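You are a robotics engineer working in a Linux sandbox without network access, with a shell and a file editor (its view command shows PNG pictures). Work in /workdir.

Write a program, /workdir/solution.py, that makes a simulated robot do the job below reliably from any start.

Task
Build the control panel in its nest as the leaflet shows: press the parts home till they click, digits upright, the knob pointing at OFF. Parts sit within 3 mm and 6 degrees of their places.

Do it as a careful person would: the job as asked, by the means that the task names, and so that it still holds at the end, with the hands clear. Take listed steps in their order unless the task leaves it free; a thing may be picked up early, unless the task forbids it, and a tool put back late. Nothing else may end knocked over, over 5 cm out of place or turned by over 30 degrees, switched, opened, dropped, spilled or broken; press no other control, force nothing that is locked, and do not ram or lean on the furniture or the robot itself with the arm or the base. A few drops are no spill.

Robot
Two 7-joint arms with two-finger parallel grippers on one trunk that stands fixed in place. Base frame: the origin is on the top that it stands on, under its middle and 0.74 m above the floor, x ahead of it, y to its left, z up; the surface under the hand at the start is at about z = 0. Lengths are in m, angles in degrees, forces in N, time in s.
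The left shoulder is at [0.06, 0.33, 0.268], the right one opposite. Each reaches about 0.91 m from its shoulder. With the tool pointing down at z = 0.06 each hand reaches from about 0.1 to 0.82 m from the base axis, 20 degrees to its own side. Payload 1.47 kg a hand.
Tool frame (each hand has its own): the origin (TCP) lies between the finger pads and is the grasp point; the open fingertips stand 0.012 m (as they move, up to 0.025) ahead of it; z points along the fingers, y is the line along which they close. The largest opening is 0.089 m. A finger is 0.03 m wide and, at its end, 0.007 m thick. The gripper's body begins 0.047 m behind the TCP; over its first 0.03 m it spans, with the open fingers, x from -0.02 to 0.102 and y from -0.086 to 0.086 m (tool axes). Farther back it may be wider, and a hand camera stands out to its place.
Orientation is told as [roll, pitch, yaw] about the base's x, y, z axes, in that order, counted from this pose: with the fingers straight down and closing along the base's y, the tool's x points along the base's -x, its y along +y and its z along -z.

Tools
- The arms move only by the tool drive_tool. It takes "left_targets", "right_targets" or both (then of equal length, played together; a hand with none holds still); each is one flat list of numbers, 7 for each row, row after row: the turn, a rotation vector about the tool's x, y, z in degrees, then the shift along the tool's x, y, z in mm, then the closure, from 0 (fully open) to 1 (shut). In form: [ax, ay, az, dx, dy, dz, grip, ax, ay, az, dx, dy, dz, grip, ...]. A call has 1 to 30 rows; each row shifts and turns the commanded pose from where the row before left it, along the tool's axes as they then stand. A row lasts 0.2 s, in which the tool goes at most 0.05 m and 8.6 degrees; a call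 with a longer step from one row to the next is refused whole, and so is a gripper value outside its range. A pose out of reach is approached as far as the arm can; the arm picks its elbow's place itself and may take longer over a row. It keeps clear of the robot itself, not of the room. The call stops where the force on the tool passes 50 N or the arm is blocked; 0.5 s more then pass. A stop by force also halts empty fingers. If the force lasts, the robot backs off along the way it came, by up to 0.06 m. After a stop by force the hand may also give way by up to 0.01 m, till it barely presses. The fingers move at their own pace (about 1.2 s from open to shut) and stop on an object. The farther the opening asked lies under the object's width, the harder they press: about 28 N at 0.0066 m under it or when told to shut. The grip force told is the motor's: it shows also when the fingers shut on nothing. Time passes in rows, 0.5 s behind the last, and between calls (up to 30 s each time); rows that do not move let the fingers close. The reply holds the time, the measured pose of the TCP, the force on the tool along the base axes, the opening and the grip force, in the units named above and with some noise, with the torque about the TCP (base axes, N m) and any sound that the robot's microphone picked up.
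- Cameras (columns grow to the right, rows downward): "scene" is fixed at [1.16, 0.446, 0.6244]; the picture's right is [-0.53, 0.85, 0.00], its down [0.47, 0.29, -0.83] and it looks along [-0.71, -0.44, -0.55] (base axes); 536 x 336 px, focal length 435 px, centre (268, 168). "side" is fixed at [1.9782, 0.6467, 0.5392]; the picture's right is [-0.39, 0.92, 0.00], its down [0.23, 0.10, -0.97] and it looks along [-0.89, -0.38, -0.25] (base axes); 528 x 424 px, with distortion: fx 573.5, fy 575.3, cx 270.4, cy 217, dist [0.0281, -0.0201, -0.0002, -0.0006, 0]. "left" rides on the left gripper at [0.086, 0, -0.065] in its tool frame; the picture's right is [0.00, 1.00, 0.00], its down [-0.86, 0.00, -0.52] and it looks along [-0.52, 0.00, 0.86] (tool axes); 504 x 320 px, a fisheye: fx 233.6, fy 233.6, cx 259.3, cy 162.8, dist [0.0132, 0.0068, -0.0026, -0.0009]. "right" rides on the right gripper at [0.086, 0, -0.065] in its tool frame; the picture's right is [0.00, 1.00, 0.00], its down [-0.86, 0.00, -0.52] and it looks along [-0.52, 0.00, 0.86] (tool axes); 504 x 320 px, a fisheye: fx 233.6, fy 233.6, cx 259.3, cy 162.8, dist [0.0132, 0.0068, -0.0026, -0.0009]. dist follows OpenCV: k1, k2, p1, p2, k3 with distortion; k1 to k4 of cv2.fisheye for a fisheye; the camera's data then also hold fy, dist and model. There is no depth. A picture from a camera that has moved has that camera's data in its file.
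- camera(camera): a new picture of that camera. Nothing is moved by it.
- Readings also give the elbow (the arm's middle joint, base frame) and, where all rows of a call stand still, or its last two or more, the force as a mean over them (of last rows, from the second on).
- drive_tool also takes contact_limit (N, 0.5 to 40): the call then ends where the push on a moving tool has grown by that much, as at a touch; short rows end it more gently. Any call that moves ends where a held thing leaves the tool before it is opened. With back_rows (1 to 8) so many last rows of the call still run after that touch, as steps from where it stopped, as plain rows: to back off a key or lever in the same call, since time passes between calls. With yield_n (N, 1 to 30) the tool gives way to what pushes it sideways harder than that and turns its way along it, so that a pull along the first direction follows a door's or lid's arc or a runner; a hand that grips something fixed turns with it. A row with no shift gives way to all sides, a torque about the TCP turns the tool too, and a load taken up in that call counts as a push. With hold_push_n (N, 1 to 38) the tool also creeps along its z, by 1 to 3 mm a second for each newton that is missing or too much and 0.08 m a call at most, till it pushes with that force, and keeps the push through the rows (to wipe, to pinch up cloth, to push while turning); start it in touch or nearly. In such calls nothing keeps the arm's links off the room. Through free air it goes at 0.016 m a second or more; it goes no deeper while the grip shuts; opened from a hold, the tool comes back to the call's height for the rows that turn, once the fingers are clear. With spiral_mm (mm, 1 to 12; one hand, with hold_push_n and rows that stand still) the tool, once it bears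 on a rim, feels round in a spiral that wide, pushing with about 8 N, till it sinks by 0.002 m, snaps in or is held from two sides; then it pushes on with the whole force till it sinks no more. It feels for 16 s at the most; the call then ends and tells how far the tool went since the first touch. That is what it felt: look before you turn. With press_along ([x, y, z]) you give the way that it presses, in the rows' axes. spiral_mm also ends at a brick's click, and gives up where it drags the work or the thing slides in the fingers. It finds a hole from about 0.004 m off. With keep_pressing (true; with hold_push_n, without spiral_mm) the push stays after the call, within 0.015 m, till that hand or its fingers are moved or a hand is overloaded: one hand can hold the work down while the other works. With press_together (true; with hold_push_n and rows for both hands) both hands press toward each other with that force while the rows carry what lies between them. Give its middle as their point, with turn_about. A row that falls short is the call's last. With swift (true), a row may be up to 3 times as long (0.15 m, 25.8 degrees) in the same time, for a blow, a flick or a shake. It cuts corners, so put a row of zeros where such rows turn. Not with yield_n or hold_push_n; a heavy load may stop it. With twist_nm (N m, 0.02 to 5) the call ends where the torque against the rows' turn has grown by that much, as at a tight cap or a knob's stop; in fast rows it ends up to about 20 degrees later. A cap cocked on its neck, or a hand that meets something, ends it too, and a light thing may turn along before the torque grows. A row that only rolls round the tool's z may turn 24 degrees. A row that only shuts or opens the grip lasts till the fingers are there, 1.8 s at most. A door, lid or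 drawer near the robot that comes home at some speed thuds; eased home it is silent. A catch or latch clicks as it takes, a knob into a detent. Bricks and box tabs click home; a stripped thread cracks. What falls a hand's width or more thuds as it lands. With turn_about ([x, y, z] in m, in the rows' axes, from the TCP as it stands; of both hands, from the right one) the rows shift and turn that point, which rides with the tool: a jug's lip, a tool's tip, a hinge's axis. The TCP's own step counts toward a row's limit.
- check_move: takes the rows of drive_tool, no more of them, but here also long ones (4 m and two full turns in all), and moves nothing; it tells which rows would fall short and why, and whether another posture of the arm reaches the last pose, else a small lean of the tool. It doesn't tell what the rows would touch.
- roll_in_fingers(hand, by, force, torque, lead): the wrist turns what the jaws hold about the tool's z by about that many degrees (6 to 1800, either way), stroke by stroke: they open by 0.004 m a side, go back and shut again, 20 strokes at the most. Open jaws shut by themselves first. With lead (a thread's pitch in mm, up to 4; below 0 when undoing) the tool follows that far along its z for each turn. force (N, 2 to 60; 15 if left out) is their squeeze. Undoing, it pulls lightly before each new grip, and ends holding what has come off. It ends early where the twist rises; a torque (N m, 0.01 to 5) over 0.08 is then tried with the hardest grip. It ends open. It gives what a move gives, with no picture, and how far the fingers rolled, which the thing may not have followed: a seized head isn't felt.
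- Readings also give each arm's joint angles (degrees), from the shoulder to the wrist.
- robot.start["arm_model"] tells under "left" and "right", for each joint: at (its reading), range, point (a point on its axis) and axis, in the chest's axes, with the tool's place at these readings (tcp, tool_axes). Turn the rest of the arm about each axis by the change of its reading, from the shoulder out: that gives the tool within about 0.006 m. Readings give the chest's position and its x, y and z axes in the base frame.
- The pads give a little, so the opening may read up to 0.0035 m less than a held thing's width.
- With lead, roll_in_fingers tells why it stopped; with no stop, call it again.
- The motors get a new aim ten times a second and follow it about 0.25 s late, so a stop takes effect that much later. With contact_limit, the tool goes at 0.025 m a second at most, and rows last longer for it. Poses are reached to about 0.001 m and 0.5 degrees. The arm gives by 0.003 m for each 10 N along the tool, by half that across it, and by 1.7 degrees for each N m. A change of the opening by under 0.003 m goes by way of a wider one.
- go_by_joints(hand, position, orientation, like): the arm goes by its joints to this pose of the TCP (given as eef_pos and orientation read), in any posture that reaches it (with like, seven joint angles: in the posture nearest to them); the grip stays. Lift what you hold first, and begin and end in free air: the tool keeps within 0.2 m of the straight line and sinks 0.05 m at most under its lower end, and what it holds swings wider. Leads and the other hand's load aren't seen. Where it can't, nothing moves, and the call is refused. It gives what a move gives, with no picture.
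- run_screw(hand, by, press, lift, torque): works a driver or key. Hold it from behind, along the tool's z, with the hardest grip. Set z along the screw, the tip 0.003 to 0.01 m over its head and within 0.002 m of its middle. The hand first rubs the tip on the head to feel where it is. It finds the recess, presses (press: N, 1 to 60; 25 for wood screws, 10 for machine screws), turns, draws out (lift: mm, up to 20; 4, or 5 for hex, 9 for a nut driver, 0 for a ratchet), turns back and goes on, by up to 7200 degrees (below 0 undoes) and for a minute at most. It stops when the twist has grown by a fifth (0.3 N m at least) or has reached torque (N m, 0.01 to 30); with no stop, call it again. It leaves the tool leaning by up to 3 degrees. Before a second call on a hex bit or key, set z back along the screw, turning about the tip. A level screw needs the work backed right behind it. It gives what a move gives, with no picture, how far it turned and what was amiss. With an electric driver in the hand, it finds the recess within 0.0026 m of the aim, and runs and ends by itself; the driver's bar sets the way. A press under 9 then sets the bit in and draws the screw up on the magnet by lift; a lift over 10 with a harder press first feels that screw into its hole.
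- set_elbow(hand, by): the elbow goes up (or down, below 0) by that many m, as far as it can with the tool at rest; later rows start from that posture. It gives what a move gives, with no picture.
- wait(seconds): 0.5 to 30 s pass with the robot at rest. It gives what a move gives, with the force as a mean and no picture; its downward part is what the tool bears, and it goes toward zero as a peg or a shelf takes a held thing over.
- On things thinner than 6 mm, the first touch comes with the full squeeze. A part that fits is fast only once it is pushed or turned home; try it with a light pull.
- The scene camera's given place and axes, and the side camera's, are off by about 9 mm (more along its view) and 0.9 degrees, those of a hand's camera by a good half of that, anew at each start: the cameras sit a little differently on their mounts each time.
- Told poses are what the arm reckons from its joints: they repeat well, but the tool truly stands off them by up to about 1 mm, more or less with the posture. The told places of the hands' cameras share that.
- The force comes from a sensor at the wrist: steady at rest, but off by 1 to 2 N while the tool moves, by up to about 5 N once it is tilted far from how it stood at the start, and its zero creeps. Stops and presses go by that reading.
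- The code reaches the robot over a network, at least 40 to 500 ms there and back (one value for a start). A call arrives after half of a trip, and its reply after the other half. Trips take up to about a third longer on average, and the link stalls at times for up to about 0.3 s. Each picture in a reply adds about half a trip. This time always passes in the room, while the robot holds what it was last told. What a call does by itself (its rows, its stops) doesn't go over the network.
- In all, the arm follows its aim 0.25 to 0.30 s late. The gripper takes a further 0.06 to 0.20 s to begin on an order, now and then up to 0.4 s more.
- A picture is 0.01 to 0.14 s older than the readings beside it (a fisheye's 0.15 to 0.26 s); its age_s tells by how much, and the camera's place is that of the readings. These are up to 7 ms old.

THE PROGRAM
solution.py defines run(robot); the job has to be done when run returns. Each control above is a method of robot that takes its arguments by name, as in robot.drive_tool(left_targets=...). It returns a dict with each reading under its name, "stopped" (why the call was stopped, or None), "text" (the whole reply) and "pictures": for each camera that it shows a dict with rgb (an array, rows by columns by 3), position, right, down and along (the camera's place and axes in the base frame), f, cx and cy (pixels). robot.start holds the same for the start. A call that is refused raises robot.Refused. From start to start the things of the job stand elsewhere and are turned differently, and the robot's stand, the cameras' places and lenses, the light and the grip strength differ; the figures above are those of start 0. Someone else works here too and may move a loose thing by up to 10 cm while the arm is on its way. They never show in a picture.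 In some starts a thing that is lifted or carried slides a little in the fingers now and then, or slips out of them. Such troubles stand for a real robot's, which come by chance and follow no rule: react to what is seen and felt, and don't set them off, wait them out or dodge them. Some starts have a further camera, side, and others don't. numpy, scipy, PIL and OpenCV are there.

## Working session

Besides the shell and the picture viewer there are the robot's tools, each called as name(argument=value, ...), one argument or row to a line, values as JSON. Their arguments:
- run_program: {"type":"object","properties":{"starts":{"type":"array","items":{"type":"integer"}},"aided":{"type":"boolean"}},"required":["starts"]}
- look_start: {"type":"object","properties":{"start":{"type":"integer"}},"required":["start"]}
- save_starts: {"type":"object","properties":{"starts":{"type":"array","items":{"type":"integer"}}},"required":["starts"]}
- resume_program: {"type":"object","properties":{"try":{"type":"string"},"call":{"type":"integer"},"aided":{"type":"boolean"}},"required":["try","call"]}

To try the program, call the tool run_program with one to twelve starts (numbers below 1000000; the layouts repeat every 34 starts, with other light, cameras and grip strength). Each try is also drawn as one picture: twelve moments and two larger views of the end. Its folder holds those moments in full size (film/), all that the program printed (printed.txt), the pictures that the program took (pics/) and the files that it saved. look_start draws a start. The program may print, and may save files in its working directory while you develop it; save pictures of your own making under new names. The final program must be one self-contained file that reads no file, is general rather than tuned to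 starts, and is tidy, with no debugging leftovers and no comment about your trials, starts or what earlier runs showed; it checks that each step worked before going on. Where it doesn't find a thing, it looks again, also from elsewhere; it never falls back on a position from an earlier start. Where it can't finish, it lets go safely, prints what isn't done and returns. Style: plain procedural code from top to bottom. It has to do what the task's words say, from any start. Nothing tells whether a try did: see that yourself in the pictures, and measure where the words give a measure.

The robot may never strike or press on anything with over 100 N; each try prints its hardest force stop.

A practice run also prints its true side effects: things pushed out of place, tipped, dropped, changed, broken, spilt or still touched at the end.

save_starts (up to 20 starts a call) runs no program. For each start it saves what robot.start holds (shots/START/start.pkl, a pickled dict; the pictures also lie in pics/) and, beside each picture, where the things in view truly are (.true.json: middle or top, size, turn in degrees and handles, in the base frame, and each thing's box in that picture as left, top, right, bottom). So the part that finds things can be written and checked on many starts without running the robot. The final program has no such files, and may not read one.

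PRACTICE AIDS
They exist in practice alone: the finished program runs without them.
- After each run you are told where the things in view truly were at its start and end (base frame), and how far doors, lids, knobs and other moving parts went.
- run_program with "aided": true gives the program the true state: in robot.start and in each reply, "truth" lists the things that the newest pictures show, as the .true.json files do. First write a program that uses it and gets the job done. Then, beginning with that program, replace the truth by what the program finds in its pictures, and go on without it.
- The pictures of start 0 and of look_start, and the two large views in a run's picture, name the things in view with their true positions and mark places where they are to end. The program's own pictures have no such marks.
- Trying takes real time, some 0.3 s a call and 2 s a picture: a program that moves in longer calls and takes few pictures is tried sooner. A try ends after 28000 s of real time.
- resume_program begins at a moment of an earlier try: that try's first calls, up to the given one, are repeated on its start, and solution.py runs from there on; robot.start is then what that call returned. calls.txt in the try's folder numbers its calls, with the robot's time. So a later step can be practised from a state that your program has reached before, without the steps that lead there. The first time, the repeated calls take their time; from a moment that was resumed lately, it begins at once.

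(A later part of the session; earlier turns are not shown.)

```bash
cd /workdir && cat src/00_head.py src/10_geometry.py src/20_parts.py
```

```text
"""Builds the control panel in its nest, step by step as the leaflet shows.

Lengths are in mm and angles in degrees. A pose is a 4 x 4 matrix in the base frame.
"""
from contextlib import suppress
from functools import lru_cache
from heapq import heappop, heappush
from itertools import islice, product
from types import SimpleNamespace

import cv2
import numpy as np
from numpy.linalg import inv, norm
from scipy.spatial.transform import Rotation

# The robot, its newest readings and all that is known of the bench.
job = SimpleNamespace()
dice = np.random.default_rng(1)


# ------------------------------------------------------------------ geometry

def pose_of(position=(0.0, 0.0, 0.0), rotation=np.eye(3)):
    pose = np.zeros(np.shape(position)[:-1] + (4, 4))
    pose[..., :3, :3], pose[..., :3, 3], pose[..., 3, 3] = rotation[..., :3, :3], position, 1
    return pose


def turn(axes, degrees):
    return pose_of(rotation=Rotation.from_euler(axes, degrees, degrees=True).as_matrix())


def shift(x=0.0, y=0.0, z=0.0):
    return pose_of((x, y, z))


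def carry(pose, points):
    """Points of a pose's own frame, in the frame that the pose is given in."""
    return np.asarray(points) @ pose[:3, :3].T + pose[:3, 3]


def local(pose, points):
    return (np.asarray(points) - pose[:3, 3]) @ pose[:3, :3]


def nudged(pose, step):
    """The pose shifted by step[:3] and turned on the spot by the rotation vector step[3:]."""
    return pose_of(pose[..., :3, 3] + step[..., :3], Rotation.from_rotvec(step[..., 3:]).as_matrix() @ pose[..., :3, :3])


def difference(a, b):
    """The step that takes pose a to pose b."""
    return np.r_[b[:3, 3] - a[:3, 3], Rotation.from_matrix(b[:3, :3] @ a[:3, :3].T).as_rotvec()]


def yaw_of(pose):
    return np.degrees(np.arctan2(pose[1, 0], pose[0, 0]))


def tilt_of(pose):
    return np.degrees(np.arccos(np.clip(pose[2, 2], -1, 1)))


def is_tipped(pose):
    return tilt_of(pose) > 40


def wrapped(degrees, period=360.0):
    return (degrees + period / 2) % period - period / 2


def unit(vectors):
    return vectors / (norm(vectors, axis=-1, keepdims=True) + 1e-12)


def box(x, y, length, width, bottom, top):
    """A solid is (is it round, centre, half sizes), upright in its thing's frame."""
    return False, np.array([x, y, (bottom + top) / 2]), np.array([length, width, top - bottom]) / 2


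def drum(x, y, diameter, bottom, top):
    return (True,) + box(x, y, diameter, diameter, bottom, top)[1:]


def gap_to(solids, points):
    """Signed distance from each point to the nearest of the solids."""
    is_round, centre, half = (np.array(values).T[..., None] for values in zip(*solids))
    x, y, z = np.abs(points.reshape(-1, 3).T[:, None] - centre)
    over = np.array([np.where(is_round, np.sqrt(x * x + y * y), x), np.where(is_round, 0, y), z]) - half
    return (np.sqrt((np.maximum(over, 0) ** 2).sum(0)) + np.minimum(over.max(0), 0)).min(0).reshape(points.shape[:-1])


def normals_at(solids, points):
    return unit(gap_to(solids, points[:, None] + 1e-3 * np.eye(3)) - gap_to(solids, points)[:, None])


def free_share(solids, eye, points, grow):
    """What share of the way from the eye to each point lies before the solids, grown by so much."""
    ray = points - eye + 1e-7
    share = np.ones(ray.shape[:-1])
    for is_round, centre, half in solids:
        start, half, enter, leave = eye - centre, half + grow, 0, share
        if is_round:
            square = ray[..., 0] ** 2 + ray[..., 1] ** 2
            along = ray[..., 0] * start[..., 0] + ray[..., 1] * start[..., 1]
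            root = np.sqrt(np.maximum(along ** 2 - square * ((start[..., :2] ** 2).sum(-1) - half[0] ** 2), 0))
            enter, leave = np.maximum((-along - root) / square, 0), np.minimum((-along + root) / square, share)
        for axis in range(2 * is_round, 3):
            middle, span = -start[..., axis] / ray[..., axis], half[axis] / np.abs(ray[..., axis])
            enter, leave = np.maximum(enter, middle - span), np.minimum(leave, middle + span)
        share = np.where(enter < leave, enter, share)
    return share


def hidden_by(solids, eye, points, grow):
    return free_share(solids, eye, points, grow) < 1


def edges_of(solids, spacing):
    """Points along the solids' edges, and the edges' directions there. A flat solid is one outline."""
    points, directions = [], []
    for is_round, centre, half in solids:
        levels = (-half[2], half[2]) if half[2] else (0.0,)
        if is_round:
            angle = np.linspace(0, 2 * np.pi, max(8, int(2 * np.pi * half[0] / spacing)), endpoint=False)
            for z in levels:
                points.append(centre + np.c_[half[0] * np.cos(angle), half[0] * np.sin(angle), 0 * angle + z])
                directions.append(np.c_[-np.sin(angle), np.cos(angle), 0 * angle])
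            continue
        for axis in range(3 if half[2] > 2 else 2):
            count = max(3, int(2 * half[axis] / spacing))
            spans = [(-half[0], half[0]), (-half[1], half[1]), levels]
            spans[axis] = np.linspace(-half[axis], half[axis], 2 * count + 1)[1::2]
            points.append(centre + np.array(list(product(*spans))))
            directions.append(np.tile(np.eye(3)[axis], (len(points[-1]), 1)))
    return np.vstack(points), np.vstack(directions)


def flanks_of(solids, eye):
    """Points on the two lines where each round solid's wall turns away from the eye."""
    points = [np.zeros((0, 3))]
    for is_round, centre, half in solids:
        away = eye[:2] - centre[:2]
        if is_round and half[2] > 2 and norm(away) > 2 * half[0]:
            heights = np.linspace(-half[2], half[2], int(1.3 * half[2]) + 2)[1:-1]
            for side in (-1, 1):
                angle = np.arctan2(away[1], away[0]) + side * np.arccos(half[0] / norm(away))
                points.append([centre + (half[0] * np.cos(angle), half[0] * np.sin(angle), z) for z in heights])
    return np.vstack(points)


def skin_of(solids, middle, size):
    """Points strewn over the surface of solids that fill a box of this middle and size, and the normals there."""
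    points = middle + size * dice.uniform(-0.5, 0.5, (4000, 3))
    points = points[gap_to(solids, points) < 0][:300 if size[0] > 100 else 120]
    outward = normals_at(solids, points)
    return points - gap_to(solids, points)[:, None] * outward, outward


# ------------------------------------------------------------------ the things on the bench
# A thing's frame has its origin under its middle. Seen from the panel's front, x is to the right.

# Means and spreads of the logarithms of green, red / green and blue / green, counted from the table's.
COLOURS = {
    "table": ((-0.1, 0.01, -0.02), (0.3, 0.035, 0.055)),
    "pale": ((0.15, -0.07, 0.16), (0.3, 0.05, 0.07)),
    "dark": ((-0.95, -0.06, 0.13), (0.35, 0.09, 0.16)),
    "green": ((-0.4, -0.6, -0.2), (0.5, 0.25, 0.15)),
    "cyan": ((0.0, -0.45, 0.24), (0.4, 0.13, 0.08)),
    "blue": ((-0.7, -0.25, 0.56), (0.5, 0.16, 0.18)),
    "red": ((-0.7, 0.8, 0.05), (0.6, 0.27, 0.2)),
}


def kind_of(period, **paint):
    """A kind of thing from its solids, grouped by colour. Flat solids are marks on the others.

    The period is the turn after which it looks the same, 0 for a round thing.
    """
    shapes = [shape for group in paint.values() for shape in group]
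    solids = [shape for shape in shapes if shape[2][2]]
    corners = np.array([centre + sign * half for _, centre, half in solids for sign in (-1, 1)])
    size, middle = np.ptp(corners, axis=0), (corners.min(0) + corners.max(0)) / 2
    skin, outward = skin_of(solids, middle, size)
    colours = np.full(len(skin), -1)
    for colour, group in paint.items():
        colours[gap_to(group, skin) < 0.1] = list(COLOURS).index(colour) if colour in COLOURS else -1
    return SimpleNamespace(solids=solids, marks=[shape for shape in shapes if not shape[2][2]],
                           size=size, middle=middle, period=period, large=size[0] > 100,
                           edges=edges_of(shapes, max(size.max() / 120, 3.0 if size[0] > 100 else 1.5)),
                           skin=skin[colours >= 0], outward=outward[colours >= 0], colours=colours[colours >= 0])


def thing_at(name, pose, kind=None):
    return SimpleNamespace(name=name, pose=pose, kind=kind or KINDS[name], views=[], seated=False)


def middle_of(thing):
    return carry(thing.pose, thing.kind.middle)


def button(diameter):
    return [drum(0, 0, diameter, 7, 18), drum(0, 0, 8.6, 0, 7)]


BUTTON_XS = (-24, 2, 28, 54, 80, 118, -120)
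KINDS = {
    "nest": kind_of(360, pale=[box(0, -5, 349, 113, 0, 12)],
                    dark=[box(x, 0, 8.4, 59.2, 12, 21.2) for x in (-149.8, 149.8)]
                    + [box(x, y, 38.2, 7.9, 12, 21.2) for x in (-134.9, 134.9) for y in (-33.55, 33.55)]
                    + [drum(x, y, 10, 12.4, 12.4) for x in (-166, 166) for y in (43, -53)]),
    "leaflet": kind_of(360, pale=[box(0, 150, 450, 310, -5, 5)]),
    "tray": kind_of(180, dark=[box(0, 0, 150, 70, 0, 12.5)]),
    "rack": kind_of(180, dark=[box(x, 0, 12, 68, 0, 15) for x in (-97, 97)] + [box(0, 0, 182, 16, 0, 3)]),
    "housing": kind_of(180, dark=[box(0, y, 290, 3, 0, 30) for y in (-27.5, 27.5)]
                       + [box(x, 0, 3, 52, 0, 30) for x in (-143.5, 143.5)] + [box(0, 0, 284, 52, 0, 3)]),
    "board": kind_of(360, green=[box(0, 0, 283, 51, 0, 3)],
                     dark=[box(-118, 11, 20.8, 23, 3, 8.5), box(120, 11, 20.8, 23, 3, 8.5),
                           drum(88, 11, 19, 3, 8.5), box(40, 11, 49, 25, 3, 8.5)],
                     other=[box(-17.5, 8, 22, 20, 3, 20.5), drum(-72, 0, 20, 3, 21), drum(-72, 0, 6, 21, 41)]
                     + [drum(x, -16, 4, 7, 21.3) for x in BUTTON_XS]),
    "fascia": kind_of(360, pale=[box(0, 0, 290, 58, 6, 12)],
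                      other=[drum(-72, 0, 42.6, 12, 12), box(40, 11, 44.6, 20.6, 12, 12)]
                      + [drum(x, -16, 9.3, 12, 12) for x in BUTTON_XS]),
    "buzzer": kind_of(0, dark=[drum(0, 0, 14, 0, 17)], other=[drum(0, 0, 4, 17, 17)]),
    "relay": kind_of(180, blue=[box(0, 0, 16, 18, 0, 17)], other=[box(0, 0, 11.5, 12.5, 17, 17)]),
    "display": kind_of(360, pale=[box(0, 0, 44, 20, 0, 20)], dark=[box(0, 0, 41, 17, 20, 20)]),
    "ring": kind_of(0, cyan=[drum(0, 0, 42, 0, 26)], other=[drum(0, 0, 21, 26, 26)]),
    "grey button": kind_of(0, pale=button(14)),
    "green button": kind_of(0, green=button(15)),
    "red button": kind_of(0, red=button(14)),
    "window": kind_of(180, dark=[box(0, 0, 50, 26, 4, 11)], other=[box(0, 0, 44, 20, 0, 4), box(0, 0, 42.7, 19, 11, 11)]),
    "knob": kind_of(360, pale=[drum(0, 0, 35, 0, 20)], other=[box(0, 10.5, 2.5, 13, 20, 20)]),
}

# Where the parts belong in the nest's frame, in the order of the leaflet.
SEATS = [(name, shift(x, y, z)) for name, x, y, z in (
    ("housing", 0, 0, 12), ("board", 0, 0, 19.2),
    ("buzzer", 88, 11, 24), ("relay", 120, 11, 24), ("relay", -118, 11, 24),
    ("display", 40, 11, 24), ("ring", -72, 0, 22.2), ("fascia", 0, 0, 36),
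    *[("grey button", x, -16, 40.5) for x in BUTTON_XS[:5]],
    ("green button", 118, -16, 40.5), ("red button", -120, -16, 40.5),
    ("window", 40, 11, 44), ("knob", -72, 0, 49))]
PARTS = [name for name, _ in SEATS]
SMALL_PARTS = [name for name in dict.fromkeys(PARTS) if not KINDS[name].large]
PERCHED = ("board", "fascia")
TINTS = {"buzzer": (1, 0, -1), "knob": (1, -1, 0)}
SILENT = ("housing", "board", "ring")
GAUDY = ("relay", "ring", "green button", "red button")


def rests_of(kind):
    """The poses in which a thing can lie with its middle above the origin, upright first."""
    tips = [(0, 0), (90, 0), (180, 0)] + [(0, 90)] * (not kind.solids[0][0])
    return [shift(z=np.abs(turn("xy", tip)[2, :3]) @ kind.size / 2) @ turn("xy", tip) @ pose_of(-kind.middle)
            for tip in tips[:1 if kind.large else None]]
```

```bash
cd /workdir && cat src/30_arms.py src/35_gripper.py src/37_room.py
```

```text
# ------------------------------------------------------------------ the arms

SIDE = {"left": 1, "right": -1}
OTHER = {"left": "right", "right": "left"}
SHOULDER = {hand: np.array([60.0, 330.0 * side, 267.9]) for hand, side in SIDE.items()}
SIGNS = {hand: np.array([-side, 1] * 3 + [-side]) for hand, side in SIDE.items()}
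LINKS = np.array([(0, 0, 0), (0, 0, 0), (0, 0, 293), (52.5, 0, 0), (-77.5, 0, 342.5), (0, 0, 0), (-76, 0, 97)])
FLANGE = shift(z=149.8) @ turn("z", 180)
JOINT_RANGE = np.array([(-175, -116, -175, -3, -175, -95, -175), (175, 118, 175, 181, 175, 178, 175)])
DOWN = turn("y", 180)
WIDEST = 88.8
CAMERA = shift(86.3, 0, -65) @ turn("zy", (90, -31.15))


def link_poses(hand, joints):
    """For each row of joint angles the poses of the seven links and, last, of the tool."""
    angles = np.radians(np.atleast_2d(joints) * SIGNS[hand])
    pose, poses = pose_of(SHOULDER[hand]), []
    for index, link in enumerate(LINKS):
        a, b = (2, 0) if index % 2 else (0, 1)
        step = np.tile(pose_of(link), (len(angles), 1, 1))
        step[:, a, a] = step[:, b, b] = np.cos(angles[:, index])
        step[:, b, a] = np.sin(angles[:, index])
        step[:, a, b] = -step[:, b, a]
        pose = pose @ step
        poses.append(pose)
    return np.stack(poses + [pose @ FLANGE], 1)


def in_range(joints, margin):
    return np.all((joints > JOINT_RANGE[0] + margin) & (joints < JOINT_RANGE[1] - margin), -1)


def awkwardness(joints):
    """Least with the elbow straight above the line from shoulder to wrist and no joint near its end."""
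    return ((joints[..., 2] / 60) ** 2 + (joints[..., 4] / 90) ** 2 + np.maximum(joints[..., 3] - 160, 0) / 8
            + np.maximum(np.abs(joints[..., 6]) - 150, 0) / 10 + np.maximum(45 - joints[..., 3], 0) / 15)


def postures(hand, tool):
    """Joint angles that put the tool at this pose, the easiest first. The wrist's place round the tool is free."""
    swing = np.radians([0] + [side * angle for angle in (5, 12, 20, 30, 45, 60, 80, 100) for side in (1, -1)])[:, None]
    z7 = tool[:3, 2]
    behind = tool[:3, 3] - (FLANGE[2, 3] + LINKS[6, 2]) * z7 - SHOULDER[hand]
    inward = unit(np.cross((-behind[1], behind[0], 0), z7))
    x6 = np.cos(swing) * inward + np.sin(swing) * np.cross(z7, inward)
    y6 = np.cross(z7, x6)
    wrist = behind - LINKS[6, 0] * x6
    upper, fore = LINKS[2, 2] + 1j * LINKS[3, 0], LINKS[4, 2] + 1j * LINKS[4, 0]
    bend = ((wrist ** 2).sum(1) - abs(upper) ** 2 - abs(fore) ** 2) / (2 * abs(upper * fore))
    q4 = np.arccos(np.clip(bend, -1, 1)) + np.angle(upper / fore)
    lean = np.angle(fore + upper * np.exp(-1j * q4))[:, None]
    line = unit(wrist)
    along = (y6 * line).sum(1, keepdims=True)
    across = unit(y6 - along * line)
    share = -along / np.tan(lean) / np.sqrt(1 - along ** 2 + 1e-12)
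    aside = share * across + np.sqrt(np.maximum(1 - share ** 2, 0)) * np.cross(line, across)
    z4, x4 = np.cos(lean) * line + np.sin(lean) * aside, np.sin(lean) * line - np.cos(lean) * aside
    y4 = np.cross(z4, x4)
    z3 = np.cos(q4)[:, None] * z4 - np.sin(q4)[:, None] * x4
    x3 = np.cross(y4, z3)
    q3 = np.arctan(-y4[:, 2] / (x3[:, 2] + 1e-9))
    y2 = np.sin(q3)[:, None] * x3 + np.cos(q3)[:, None] * y4
    q1 = np.arctan2(-y2[:, 0], y2[:, 1])
    q2 = np.arctan2(z3[:, 0] * np.cos(q1) + z3[:, 1] * np.sin(q1), z3[:, 2])
    q5 = np.arctan2(-(y6 * x4).sum(1), (y6 * y4).sum(1))
    q6 = np.arctan2(np.cross(y6, z4) @ z7, z4 @ z7)
    q7 = np.arctan2(-y6 @ tool[:3, 0], -x6 @ tool[:3, 0])
    joints = np.degrees(np.c_[q1, q2, q3, q4, q5, q6, q7]) * SIGNS[hand]
    joints = joints[(np.abs(bend) < 0.998) & (np.abs(share[:, 0]) < 1) & in_range(joints, 4)]
    return joints[np.argsort(awkwardness(joints))]


def finger_tip(opening):
    """How far the fingertips stand ahead of the TCP."""
    return np.sqrt(55 ** 2 - (35.5 - (WIDEST - opening) / 2) ** 2) - 30


@lru_cache
def gripper_kind(opening):
    """Fingers, links, body and camera in the tool's frame."""
    tip = finger_tip(opening)
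    finger = [(30, 0, 7, 43, 0), (16, 7, 12, 43, 7), (20, 0, 22, 55, 38), (24, 0, 36, 72, 52)]
    return kind_of(360, dark=[box(0, side * (opening + inner + outer) / 2, width, outer - inner, tip - back, tip - front)
                              for width, inner, outer, back, front in finger for side in (-1, 1)]
                   + [box(0, 0, 44, 104, -110, -46), box(-9, 0, 100, 108, -150, -69), box(72, 0, 82, 36, -104, -51)])


def gripper_at(tool, opening):
    return thing_at("gripper", tool, gripper_kind(round(opening)))


# ------------------------------------------------------------------ room to move

# Balls that wrap the right arm: link, centre in that link's frame, radius. The left arm is its mirror image.
BALLS = np.array([
    (1, 0, 75, 0, 54), (1, 0, 72, 60, 48), (1, 0, 45, 125, 50), (1, 0, 10, 180, 48), (1, 0, 0, 235, 46),
    (2, 25, 0, -25, 48), (3, 0, 0, 0, 48), (3, 0, -65, 0, 52), (3, -35, -62, 45, 44), (3, -62, -40, 105, 44),
    (3, -77, -8, 165, 42), (4, 0, -5, -120, 42), (4, 0, -40, -65, 42), (4, 0, -48, 0, 44), (5, 0, 15, 0, 44),
    (5, -76, 0, 0, 48), (5, -76, 0, 55, 46), (6, 0, 0, 15, 50)])
KINDS["column"] = kind_of(360, other=[drum(0, 0, 128, 0, 12), drum(0, 0, 104, 12, 325), box(-70, 0, 64, 56, 0, 60)])
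KINDS["pole foot"] = kind_of(360, other=[drum(0, 0, 102, 0, 42), drum(0, 0, 78, 42, 86), box(-16, 0, 192, 48, 86, 108)])
KINDS["pole"] = kind_of(0, other=[drum(0, 0, 40, 0, 700)])
STAND = [("column", shift(60, 330)), ("column", shift(60, -330)), ("pole foot", shift()),
         ("pole", shift(-5, 0, 108) @ turn("y", -13))]
KINDS["wall and meter"] = kind_of(360, other=[box(0, 580, 2400, 100, 0, 900), box(-440, 370, 220, 290, 0, 110)])
PARKED = {hand: postures(hand, shift(280, 330 * side, 430) @ turn("z", 180) @ DOWN)[0] for hand, side in SIDE.items()}
IDLE_ARM = {hand: thing_at("arm", np.eye(4), kind_of(360, other=[
    box(-50, -290 * side, 350, 200, 200, 560), box(90, -350 * side, 620, 220, 400, 740)])) for hand, side in SIDE.items()}
AMPLE = 20.0


def gap_between(a, b, gap=AMPLE):
    """The gap between two things, as far as it is less than the given one."""
    into = inv(b.pose) @ a.pose
    pairs = (a.kind, b.kind, into), (b.kind, a.kind, inv(into))
    if all((np.abs(carry(pose, one.middle) - other.middle) < (np.abs(pose[:3, :3]) @ one.size + other.size) / 2 + gap).all()
           for one, other, pose in pairs):
        for one, other, pose in pairs:
            points = carry(pose, np.vstack([one.edges[0], one.solids[0][1]]))
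            points = points[(np.abs(points - other.middle) < other.size / 2 + gap).all(1)]
            gap = gap_to(other.solids, points).min(initial=gap)
    return gap


def lowest_of(thing):
    return carry(thing.pose, thing.kind.edges[0])[:, 2].min()


def room_round(thing, others, gap=AMPLE):
    for other in others:
        gap = gap_between(thing, other, gap)
    return gap


def all_but(*things):
    return [other for other in job.things if not any(other is thing for thing in things)]


def balls_of(hand, joints):
    links = link_poses(hand, joints)[:, BALLS[:, 0]]
    return np.einsum("kbij,bj->kbi", links[..., :3, :3], BALLS[:, 1:4] * (1, -SIDE[hand], 1)) + links[..., :3, 3]


def arm_room(hand, joints):
    """For each row of joint angles the least gap between the arm and the table, the things and its own upper part."""
    balls, radii = balls_of(hand, joints), BALLS[:, 4]
    gaps = balls[..., 2].copy()
    for thing in job.things + [IDLE_ARM[hand]]:
        first = 4 if thing.name == "column" else 0
        if thing is not job.held[hand]:
            gaps[:, first:] = np.minimum(gaps[:, first:], gap_to(thing.kind.solids, local(thing.pose, balls[:, first:])))
    tools = inv(link_poses(hand, joints)[:, -1])
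    own = gap_to(gripper_kind(88).solids[6:], np.einsum("kij,kbj->kbi", tools[:, :3, :3], balls) + tools[:, None, :3, 3])
    gaps[:, :13] = np.minimum(gaps[:, :13], own[:, :13])
    folded = norm(balls[:, :4, None] - balls[:, None, 12:], axis=-1) - radii[:4, None] - radii[12:]
    return np.minimum((gaps - radii).min(1), folded.min((1, 2)))
```

```bash
cd /workdir && cat src/40_vision.py src/50_finding.py
```

```text
# ------------------------------------------------------------------ seeing with the hand cameras

def told_pose(picture):
    axes = np.array([picture["right"], picture["down"], picture["along"]]).T
    return pose_of(1000 * np.array(picture["position"]), Rotation.from_matrix(axes).as_matrix())


def tones_of(rgb):
    red, green, blue = np.log(cv2.GaussianBlur(np.float32(rgb), None, 0.7) + 12).transpose(2, 0, 1)
    return np.dstack([green, red - green, blue - green])


def likeness(tones, mean, spread):
    return np.exp(-0.5 * (((tones - np.float32(mean)) / np.float32(spread)) ** 2).sum(-1, keepdims=True))


def table_tone(picture):
    """The commonest tone near beige."""
    tones, table = tones_of(picture["rgb"]), (5.1, 0.08, -0.2)
    for spread in (0.06, 0.04, 0.03, 0.02, 0.02, 0.02):
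        weight = likeness(tones, table, (0.3, spread, spread))
        table = (weight * tones).sum((0, 1)) / weight.sum()
    return table


def colours_of(rgb, table):
    """For each pixel the chances of the colours, judged against the table round about."""
    tones = tones_of(rgb)
    small = tones[2::4, 2::4]
    weight = likeness(small, table, (0.3, 0.025, 0.025))
    near = (cv2.GaussianBlur(weight * small, None, 5) + 0.02 * table) / (cv2.GaussianBlur(weight, None, 5) + 0.02)[..., None]
    tones -= cv2.resize(near, tones.shape[1::-1])
    tones[..., 0] = np.clip(tones[..., 0], -1.2, 0.4)
    odds = np.dstack([likeness(tones, mean, spread) for mean, spread in COLOURS.values()])
    return odds / (odds.sum(-1, keepdims=True) + np.float32(1e-4))


def view_of(hand, picture, tool, opening):
    """A picture with its colours and its field of edge directions (doubled angles, as complex numbers)."""
    rgb = np.float32(picture["rgb"])
    soft = cv2.GaussianBlur(np.sqrt(rgb + 10), None, 0.8)
    slope = cv2.Sobel(soft, -1, 1, 0) + 1j * cv2.Sobel(soft, -1, 0, 1)
    power = (np.abs(slope) ** 2).sum(-1)
    return SimpleNamespace(hand=hand, lens=picture, tool=tool, opening=opening, rgb=rgb, tones=tones_of(rgb),
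                           field=np.complex64((slope ** 2).sum(-1) / (power + 3 + 4 * np.median(power))),
                           colours=colours_of(rgb, job.table[hand]))


def eye_of(view):
    return pose_of(job.offset[view.hand]) @ view.tool @ job.mount[view.hand]


def fisheye(view, angle):
    return np.polyval([*view.lens["dist"][::-1], 1], angle ** 2)


def project(view, points):
    seen = local(eye_of(view), points)
    aside = np.hypot(seen[..., :1], seen[..., 1:2]) + 1e-9
    angle = np.minimum(np.arctan2(aside, seen[..., 2:]), 1.4)
    return seen[..., :2] * (view.lens["f"] * angle * fisheye(view, angle) / aside) + (view.lens["cx"], view.lens["cy"])


def sample(image, pixels):
    values = cv2.remap(image, pixels.reshape(len(pixels), -1, 2).astype(np.float32), None, cv2.INTER_CUBIC)
    return values.reshape(pixels.shape[:-1] + image.shape[2:])


def in_sight(view, points, others=()):
    """Which points the view shows, hidden neither by the fingers nor by the other things."""
    x, y = np.moveaxis(project(view, points), -1, 0)
    seen = ((x > 5) & (y > 5) & (x < view.rgb.shape[1] - 6) & (y < view.rgb.shape[0] - 6)
            & (np.hypot(x - view.lens["cx"], y - view.lens["cy"]) < view.lens["f"]))
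    eye, tool, low = eye_of(view)[:3, 3], pose_of(job.offset[view.hand]) @ view.tool, seen & (y > view.lens["cy"] - 15)
    seen[low] = ~hidden_by(gripper_at(tool, view.opening).kind.solids[:9], local(tool, eye), local(tool, points[low]), 1)
    centre = points.reshape(-1, 3).mean(0, keepdims=True)
    reach = np.abs(points - centre).max() * 1.5
    for other in others:
        hull, start = [(False, other.kind.middle, other.kind.size / 2)], local(other.pose, eye)
        if hidden_by(hull, start, local(other.pose, centre), reach)[0]:
            near = seen.copy()
            near[seen] = hidden_by(hull, start, local(other.pose, points[seen]), 0)
            seen[near] = ~hidden_by(other.kind.solids * bool(near.any()), start, local(other.pose, points[near]), -0.1)
    return seen


def agreement(kind, poses, views, others):
    """For each of these poses of a thing, how well the views show its colours and its edges (0 to 1)."""
    edges, directions = (values[::1 + len(values) // 250] for values in kind.edges)
    probes, count = np.vstack([kind.skin, edges]), len(kind.skin)
    points = probes @ poses[:, :3, :3].transpose(0, 2, 1) + poses[:, None, :3, 3]
    ahead = points[:, count:] + 0.1 * directions @ poses[:, :3, :3].transpose(0, 2, 1)
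    hits, tries = np.zeros((2, len(poses), len(probes)))
    for view in views:
        seen = in_sight(view, points, others)
        seen &= ~hidden_by(kind.solids, (inv(poses) @ eye_of(view))[:, None, :3, 3], probes, -0.15)
        pixels = project(view, points)
        along = (project(view, ahead) - pixels[:, count:]) @ (1, 1j) + 1e-9
        x, y = np.moveaxis(np.rint(pixels * seen[..., None]).astype(int), -1, 0)
        hits += seen * np.c_[view.colours[y[:, :count], x[:, :count], kind.colours],
                             -(view.field[y[:, count:], x[:, count:]] * along.conj() / along).real]
        tries += seen
    upward = np.c_[np.maximum(poses[:, 2, :3] @ kind.outward.T, 0.2), np.ones((len(poses), len(edges)))]
    return np.mean([hit.mean(1) / (tried.mean(1) + 0.03)
                    for hit, tried in zip(np.hsplit(upward * hits, [count]), np.hsplit(upward * tries, [count]))], 0)


def patch_of(view, thing):
    """The eye, points on the floor round and behind a small thing, the tones seen toward them, and what stands there."""
    eye, index = eye_of(view), np.arange(900)
    across = (norm(thing.kind.size) / 2 + 5) * np.sqrt(index / 900)[:, None] * np.c_[np.cos(2.4 * index), np.sin(2.4 * index)]
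    disc = middle_of(thing) + across @ eye[:3, :2].T
    rays = disc[in_sight(view, disc, job.things) | (index == 0)] - eye[:3, 3]
    points = eye[:3, 3] + rays * (lowest_of(thing) + 1 - eye[2, 3]) / rays[:, 2:]
    backdrops = [hit for other in job.things if (hit := ~in_sight(view, points, [other])).any()]
    tones = sample(view.tones, project(view, points)) * (1, 3, 3)
    return eye, points, tones - tones.mean(0), np.float32(backdrops + [np.ones(len(points))]).T


def unexplained(terms, tones):
    """What is left of the tones' contrast after the best sum of the terms is taken away."""
    across = np.swapaxes(terms, -1, -2)
    pull = across @ tones
    return (tones ** 2).sum() - (pull * np.linalg.solve(across @ terms + np.eye(terms.shape[-1]), pull)).sum((-1, -2))


def resemblance(kind, poses, patches):
    """For each pose the share of the patches' contrast that a thing's outline, shading and marks account for."""
    total, into = np.zeros(len(poses)), inv(poses)
    for eye, points, tones, backdrops in patches:
        start, ends = (into @ eye)[:, None, :3, 3], points @ poses[:, :3, :3] + into[:, None, :3, 3]
        share = free_share(kind.solids, start, ends, 0)
        hits, terms = (start + share[..., None] * (ends - start))[share < 1], np.zeros(share.shape + (6,))
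        marked = gap_to(kind.marks, hits) < 0.1 if kind.marks else 0 * hits[:, 0]
        terms[..., 0] = np.exp(-np.abs(gap_to(kind.solids, ends)) / 5)
        terms[share < 1] = np.c_[np.ones((len(hits), 2)) * (0, 1), normals_at(kind.solids, hits), marked]
        plain, left = unexplained(backdrops, tones), unexplained(np.dstack([terms, backdrops * (share[..., None] == 1)]), tones)
        total += (plain - left) / (plain + 1)
    return total / max(len(patches), 1)


def edge_errors(view, kind, pose, others, reach):
    """Edge points in sight, their pixels per mm across the edge, how far off the picture's edge is, and a weight."""
    eye = local(pose, eye_of(view)[:3, 3])
    flanks = flanks_of(kind.solids, eye)
    points = np.vstack([kind.edges[0], flanks])
    directions = np.vstack([kind.edges[1], np.tile((0, 0, 1), (len(flanks), 1))])
    seen = in_sight(view, carry(pose, points), others) & ~hidden_by(kind.solids, eye, points, -0.15)
    points, directions = carry(pose, points[seen]), directions[seen] @ pose[:3, :3].T
    if not len(points):
        return points, points, np.zeros(0), np.zeros(0)
    pixels = project(view, points)
    rates = 10 * (project(view, points[:, None] + 0.1 * np.eye(3)) - pixels[:, None])
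    along = unit(np.einsum("ni,nij->nj", directions, rates))
    normals, steps = along[:, ::-1] * (1, -1), np.arange(-reach - 1, reach + 1.1, 0.5)
    across = pixels[:, None] + normals[:, None] * steps[:, None]
    profile = sum(sample(view.rgb, across + k * along[:, None]) for k in (-1, 0, 1)) / 3
    slope = norm(profile[:, 2:] - profile[:, :-2], axis=-1)
    before, here, after = slope[:, :-2], slope[:, 1:-1], slope[:, 2:]
    merit = ((here >= after) & (here > before) & (here > 4)) * np.sqrt(here) * np.exp(-1.4 * (steps[2:-2] / reach) ** 2)
    best = np.arange(len(points)), merit.argmax(1)
    error = steps[2:-2][best[1]] + np.clip(
        0.25 * (before - after)[best] / np.minimum((before + after - 2 * here)[best], -1e-6), -0.5, 0.5)
    weight = (merit[best] > 0) * np.minimum(here[best] / 25, 1) / (1 + (error / (0.3 * reach)) ** 2)
    return points, np.einsum("nij,nj->ni", rates, normals), error, weight


FLAT = (20, 20, 0.001, 0.001, 0.001, 30)
FREE = (20, 20, 20, 30, 30, 30)


def fitted(kind, pose, views, others=(), slack=FLAT, axes=np.eye(4), reaches=(3, 2, 1.5, 1.5)):
    """The pose that lays a thing's edges on those of the pictures.

    Slack tells how far the given pose may be off, along and round the given axes.
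    """
    both = np.kron(np.eye(2), axes[:3, :3])
    stiffness = both @ np.diag(1 / np.r_[slack[:3], np.radians(slack[3:])] ** 2) @ both.T
    if not kind.period:
        stiffness[3:, 3:] += 1e6 * np.outer(pose[:3, 2], pose[:3, 2])
    given = pose
    for reach in reaches:
        matrix, pull = stiffness.copy(), stiffness @ difference(pose, given)
        for view in views:
            points, rates, error, weight = edge_errors(view, kind, pose, others, reach)
            rows = np.c_[rates, np.cross(points - pose[:3, 3], rates)]
            matrix += rows.T @ (rows * weight[:, None])
            pull += rows.T @ (weight * error)
        pose = nudged(pose, np.linalg.solve(matrix, pull))
    return pose


def calibrate(views, things, reaches):
    """Fits the cameras' mounts, the arms' small offsets and the given things to all views at once."""
    first = {"left": 0, "right": 9}
    stiffness = np.r_[np.tile([1.0] * 6 + [100] * 3, 2),
                      np.ravel([[1, 1, 1e9, 1e12, 1e12, 1] if thing.name == "nest" else [1] * 6 for thing in things])]
    for reach in reaches:
        matrix, pull = np.diag(stiffness), np.zeros(len(stiffness))
        for hand, at in first.items():
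            pull[at + 6:at + 9] = -100 * job.offset[hand]
        for (index, thing), view in product(enumerate(things), views):
            others = [other for other in things if other is not thing]
            points, rates, error, weight = edge_errors(view, thing.kind, thing.pose, others, reach)
            eye, rows, at = eye_of(view), np.zeros((len(points), len(pull))), first[view.hand]
            rows[:, at:at + 9] = -np.c_[rates @ eye[:3, :3], np.cross(points - eye[:3, 3], rates) @ eye[:3, :3], rates]
            rows[:, 18 + 6 * index:24 + 6 * index] = np.c_[rates, np.cross(points - thing.pose[:3, 3], rates)]
            matrix += rows.T @ (rows * weight[:, None])
            pull += rows.T @ (weight * error)
        step = np.linalg.solve(matrix, pull)
        for hand, at in first.items():
            job.mount[hand] = job.mount[hand] @ nudged(np.eye(4), step[at:at + 6])
            job.offset[hand] = job.offset[hand] + step[at + 6:at + 9]
        for thing, change in zip(things, step[18:].reshape(-1, 6)):
            thing.pose = nudged(thing.pose, change)


# ------------------------------------------------------------------ finding things

CELL = 3.0
LIKELY, SURE = 1.4, 2.35
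DECKS = {"nest": 12, "tray": 12.5, "housing": 3, "board": 3, "fascia": 12}
BENCH = np.moveaxis(np.mgrid[-120:1050:CELL, -720:720:CELL], 0, -1)


def cell_at(points):
    return tuple(np.clip(np.int32((points[..., :2] - BENCH[0, 0]) / CELL + 0.5), 0, np.array(BENCH.shape[:2]) - 1).T)


def near_nest(length, width):
    """The cells that are no farther than this from the nest's middle, along and across it."""
    return np.all(np.abs(local(known("nest").pose, np.dstack([BENCH, 0 * BENCH[..., 0]]))) < (length, width, 99), -1)


def map_of(views, floor):
    """The colours that the views show just above a floor round the nest, the steep and near views counting most."""
    points = np.dstack([BENCH, np.full(BENCH.shape[:2], floor + 14)])
    near = near_nest(585, 430) if known("nest") else np.s_[:]
    points, colours, total, weights = points[near], np.zeros(BENCH.shape[:2] + (len(COLOURS),), np.float32), 0, 1e-3
    for view in views:
        away = eye_of(view)[:3, 3] - points
        clear = in_sight(view, points - 12 * away / away[..., 2:], job.things)
        weight = (clear * (300 * away[..., 2] / (away ** 2).sum(-1)) ** 2)[..., None]
        x, y = np.moveaxis(np.rint(project(view, points) * (weight > 0)).astype(int), -1, 0)
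        total, weights = total + weight * view.colours[y, x], weights + weight
    colours[near] = total / weights
    return colours


def cells_under(thing):
    under = np.zeros(BENCH.shape[:2], np.uint8)
    for solid in thing.kind.solids:
        rim = carry(thing.pose, edges_of([solid], max(solid[2].max() / 30, 2))[0])
        if rim[:, 2].min() < 45:
            cv2.fillConvexPoly(under, cv2.convexHull(np.int32(np.rint((rim[:, 1::-1] - BENCH[0, 0, ::-1]) / CELL))), 1)
    return under > 0


def deck_heights():
    """For each cell the height at which a fallen part would come to lie."""
    return np.max([cells_under(thing) * (thing.pose[2, 3] + DECKS[thing.name]) for thing in job.things if thing.name in DECKS], 0)


def spots_of(kind, colours, count):
    """Merits and rough poses of the patches on a map that have a kind's colours and size, the best first."""
    shade = colours[..., [np.bincount(kind.colours).argmax()] if kind.large else np.unique(kind.colours)].sum(-1)
    span = np.arange(-(kind.size[0] // (2 * CELL)) - 8, kind.size[0] // (2 * CELL) + 9) * CELL
    points = np.dstack(np.meshgrid(span, span, [0], indexing="ij"))
    prisms = [(is_round, centre * (1, 1, 0), half + (0, 0, 99)) for is_round, centre, half in kind.solids]
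    yaws, merits = range(0, 180, 4 if kind.large else 30), []
    for yaw in yaws:
        gap = gap_to(prisms, local(turn("z", yaw), points) + kind.middle)
        inside, rim = gap < 0, (gap > 4) & (gap < 14)
        merits.append(cv2.filter2D(shade, -1, inside / inside.sum() - (0.6 if kind.large else 1.5) * rim / rim.sum()))
    merit, spots = np.max(merits, 0), []
    while len(spots) < count and merit.max() > 0.2:
        cell = np.unravel_index(merit.argmax(), merit.shape)
        spots.append((merit[cell], shift(*BENCH[cell]) @ turn("z", yaws[np.argmax([each[cell] for each in merits])])))
        merit[norm(BENCH - BENCH[cell], axis=-1) < max(kind.size[0] / 3, 14)] = 0
    return spots


def best_views(thing):
    """The views that show the most of a thing from the nearest."""
    skin = carry(thing.pose, thing.kind.skin)
    merits = np.array([in_sight(view, skin, all_but(thing)) @ norm(skin - eye_of(view)[:3, 3], axis=1) ** -2.0
                       for view in job.views])
    return [job.views[index] for index in np.argsort(-merits)[:6 if thing.kind.large else 4] if merits[index]]


def annealed(merit, poses, spread, rounds):
    """Looks round the given poses, in ever smaller random steps, for the one of most merit."""
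    best, spread = np.array(poses), np.r_[spread[:3], np.radians(spread[3:])]
    for scale in np.geomspace(1, 0.15, rounds):
        tried = np.vstack([best, nudged(np.resize(best, (90, 4, 4)), dice.normal(size=(90, 6)) * spread * scale)])
        best = tried[np.argsort(-merit(tried))[:6]]
    return best[0]


def rate(thing):
    """Notes how well a thing agrees with its views. The merit of a small one adds its edges' crispness and its shading."""
    thing.score = thing.merit = agreement(thing.kind, thing.pose[None], thing.views, job.things)[0]
    if not thing.kind.large:
        thing.merit += np.hstack([0] + [edge_errors(view, thing.kind, thing.pose, job.things, 2)[3] for view in thing.views]).mean()
        thing.merit += resemblance(thing.kind, thing.pose[None], [patch_of(view, thing) for view in thing.views])[0]
    return thing


def made_out(name, poses, spread):
    """The thing that fits the views best near the given poses."""
    kind, slack = KINDS[name], FREE if spread[2] else FLAT
    thing = thing_at(name, poses[len(poses) // 2])
    thing.views = best_views(thing)
    rough = annealed(lambda tried: agreement(kind, tried, thing.views, job.things), poses, spread, 7 if spread[2] else 4)
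    thing.pose = fitted(kind, rough, thing.views, job.things, slack)
    return rate(thing)


def guesses_at(name, spot):
    """What a part would be if it lay at a spot, in each way that it can lie."""
    kind = KINDS[name]
    if kind.large:
        spread = (4, 4, 4, 5, 5, 1.5) if name in PERCHED else (3, 3, 0, 0, 0, 1.5)
        return [made_out(name, [spot @ turn("z", yaw) @ shift(x) @ rests_of(kind)[0] for x in range(-30, 31, 3)], spread)
                for yaw in range(0, kind.period, 180)]
    return [made_out(name, [spot @ turn("z", yaw) @ rest for yaw in range(0, 360, 15)], (4, 4, 0, 0, 0, 12))
            for rest in rests_of(kind)]


def settle_pose(part):
    """Works out from its outline and shading in the close views how a small part lies. Tells how much upright leads."""
    kind, foot, found = part.kind, shift(*middle_of(part)[:2], lowest_of(part)), []
    patches = [patch_of(view, part) for view in part.views]
    for rest in rests_of(kind):
        for yaws in np.split(np.arange(0, 360, 10), 3 if 45 < tilt_of(rest) < 135 else 1):
            found.append(annealed(lambda tried: resemblance(kind, tried @ rest, patches),
                                  [foot @ turn("z", yaw) for yaw in yaws], (2.5, 2.5, 0, 0, 0, 15), 5) @ rest)
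            found.append(fitted(kind, found[-1], part.views, job.things, reaches=(1.5, 1.5)))
    merits = 2 * resemblance(kind, np.array(found), patches) + agreement(kind, np.array(found), part.views, job.things)
    merits[:2] += 0.05
    part.pose = found[merits.argmax()]
    return merits[:2].max() - merits[2:].max()


def missing(name):
    return (PARTS + ["nest", "tray", "rack", "rack"]).count(name) - sum(thing.name == name for thing in job.things)


def known(name):
    return next((thing for thing in job.things if thing.name == name), None)


def detect(names, least=LIKELY, on_decks=False):
    """Adds those of the named things that are missing and that the views show on the table, or on the large things.

    A guess counts for more where the table was bare before, and for less where a close look has shown nothing.
    """
    names = [name for name in names if missing(name)]
    if not names:
        return
    floor = deck_heights() if on_decks else np.zeros(BENCH.shape[:2])
    large, colours, guesses = KINDS[names[0]].large, map_of(job.views, floor), []
    for thing in job.things:
        if not (on_decks and thing.name in DECKS):
            colours[cells_under(thing)] = 0.5 * (large and (thing.name in PERCHED or names[0] in PERCHED))
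    for name in names:
        for merit, spot in spots_of(KINDS[name], colours, missing(name) + 3 + len(job.absent[name])):
            cell = cell_at(spot[:3, 3])
            for guess in guesses_at(name, shift(z=floor[cell] + 10 * (name in PERCHED)) @ spot):
                doubts = (len(guess.views) < 2) + sum(norm(middle_of(guess) - place) < 15 for place in job.absent[name])
                guess.merit += 0.95 if large else merit + 0.05 * (tilt_of(guess.pose) < 1) + 0.4 * job.bare[cell] - 0.5 * doubts
                guesses.append(guess)
    for guess in sorted(guesses, key=lambda guess: -guess.merit - (guess.name in GAUDY)):
        others = [thing for thing in job.things if not large or guess.name == "rack" and thing.name not in PERCHED]
        if guess.merit > least and missing(guess.name) and room_round(guess, others) > -2.5:
            job.things.append(guess)
```

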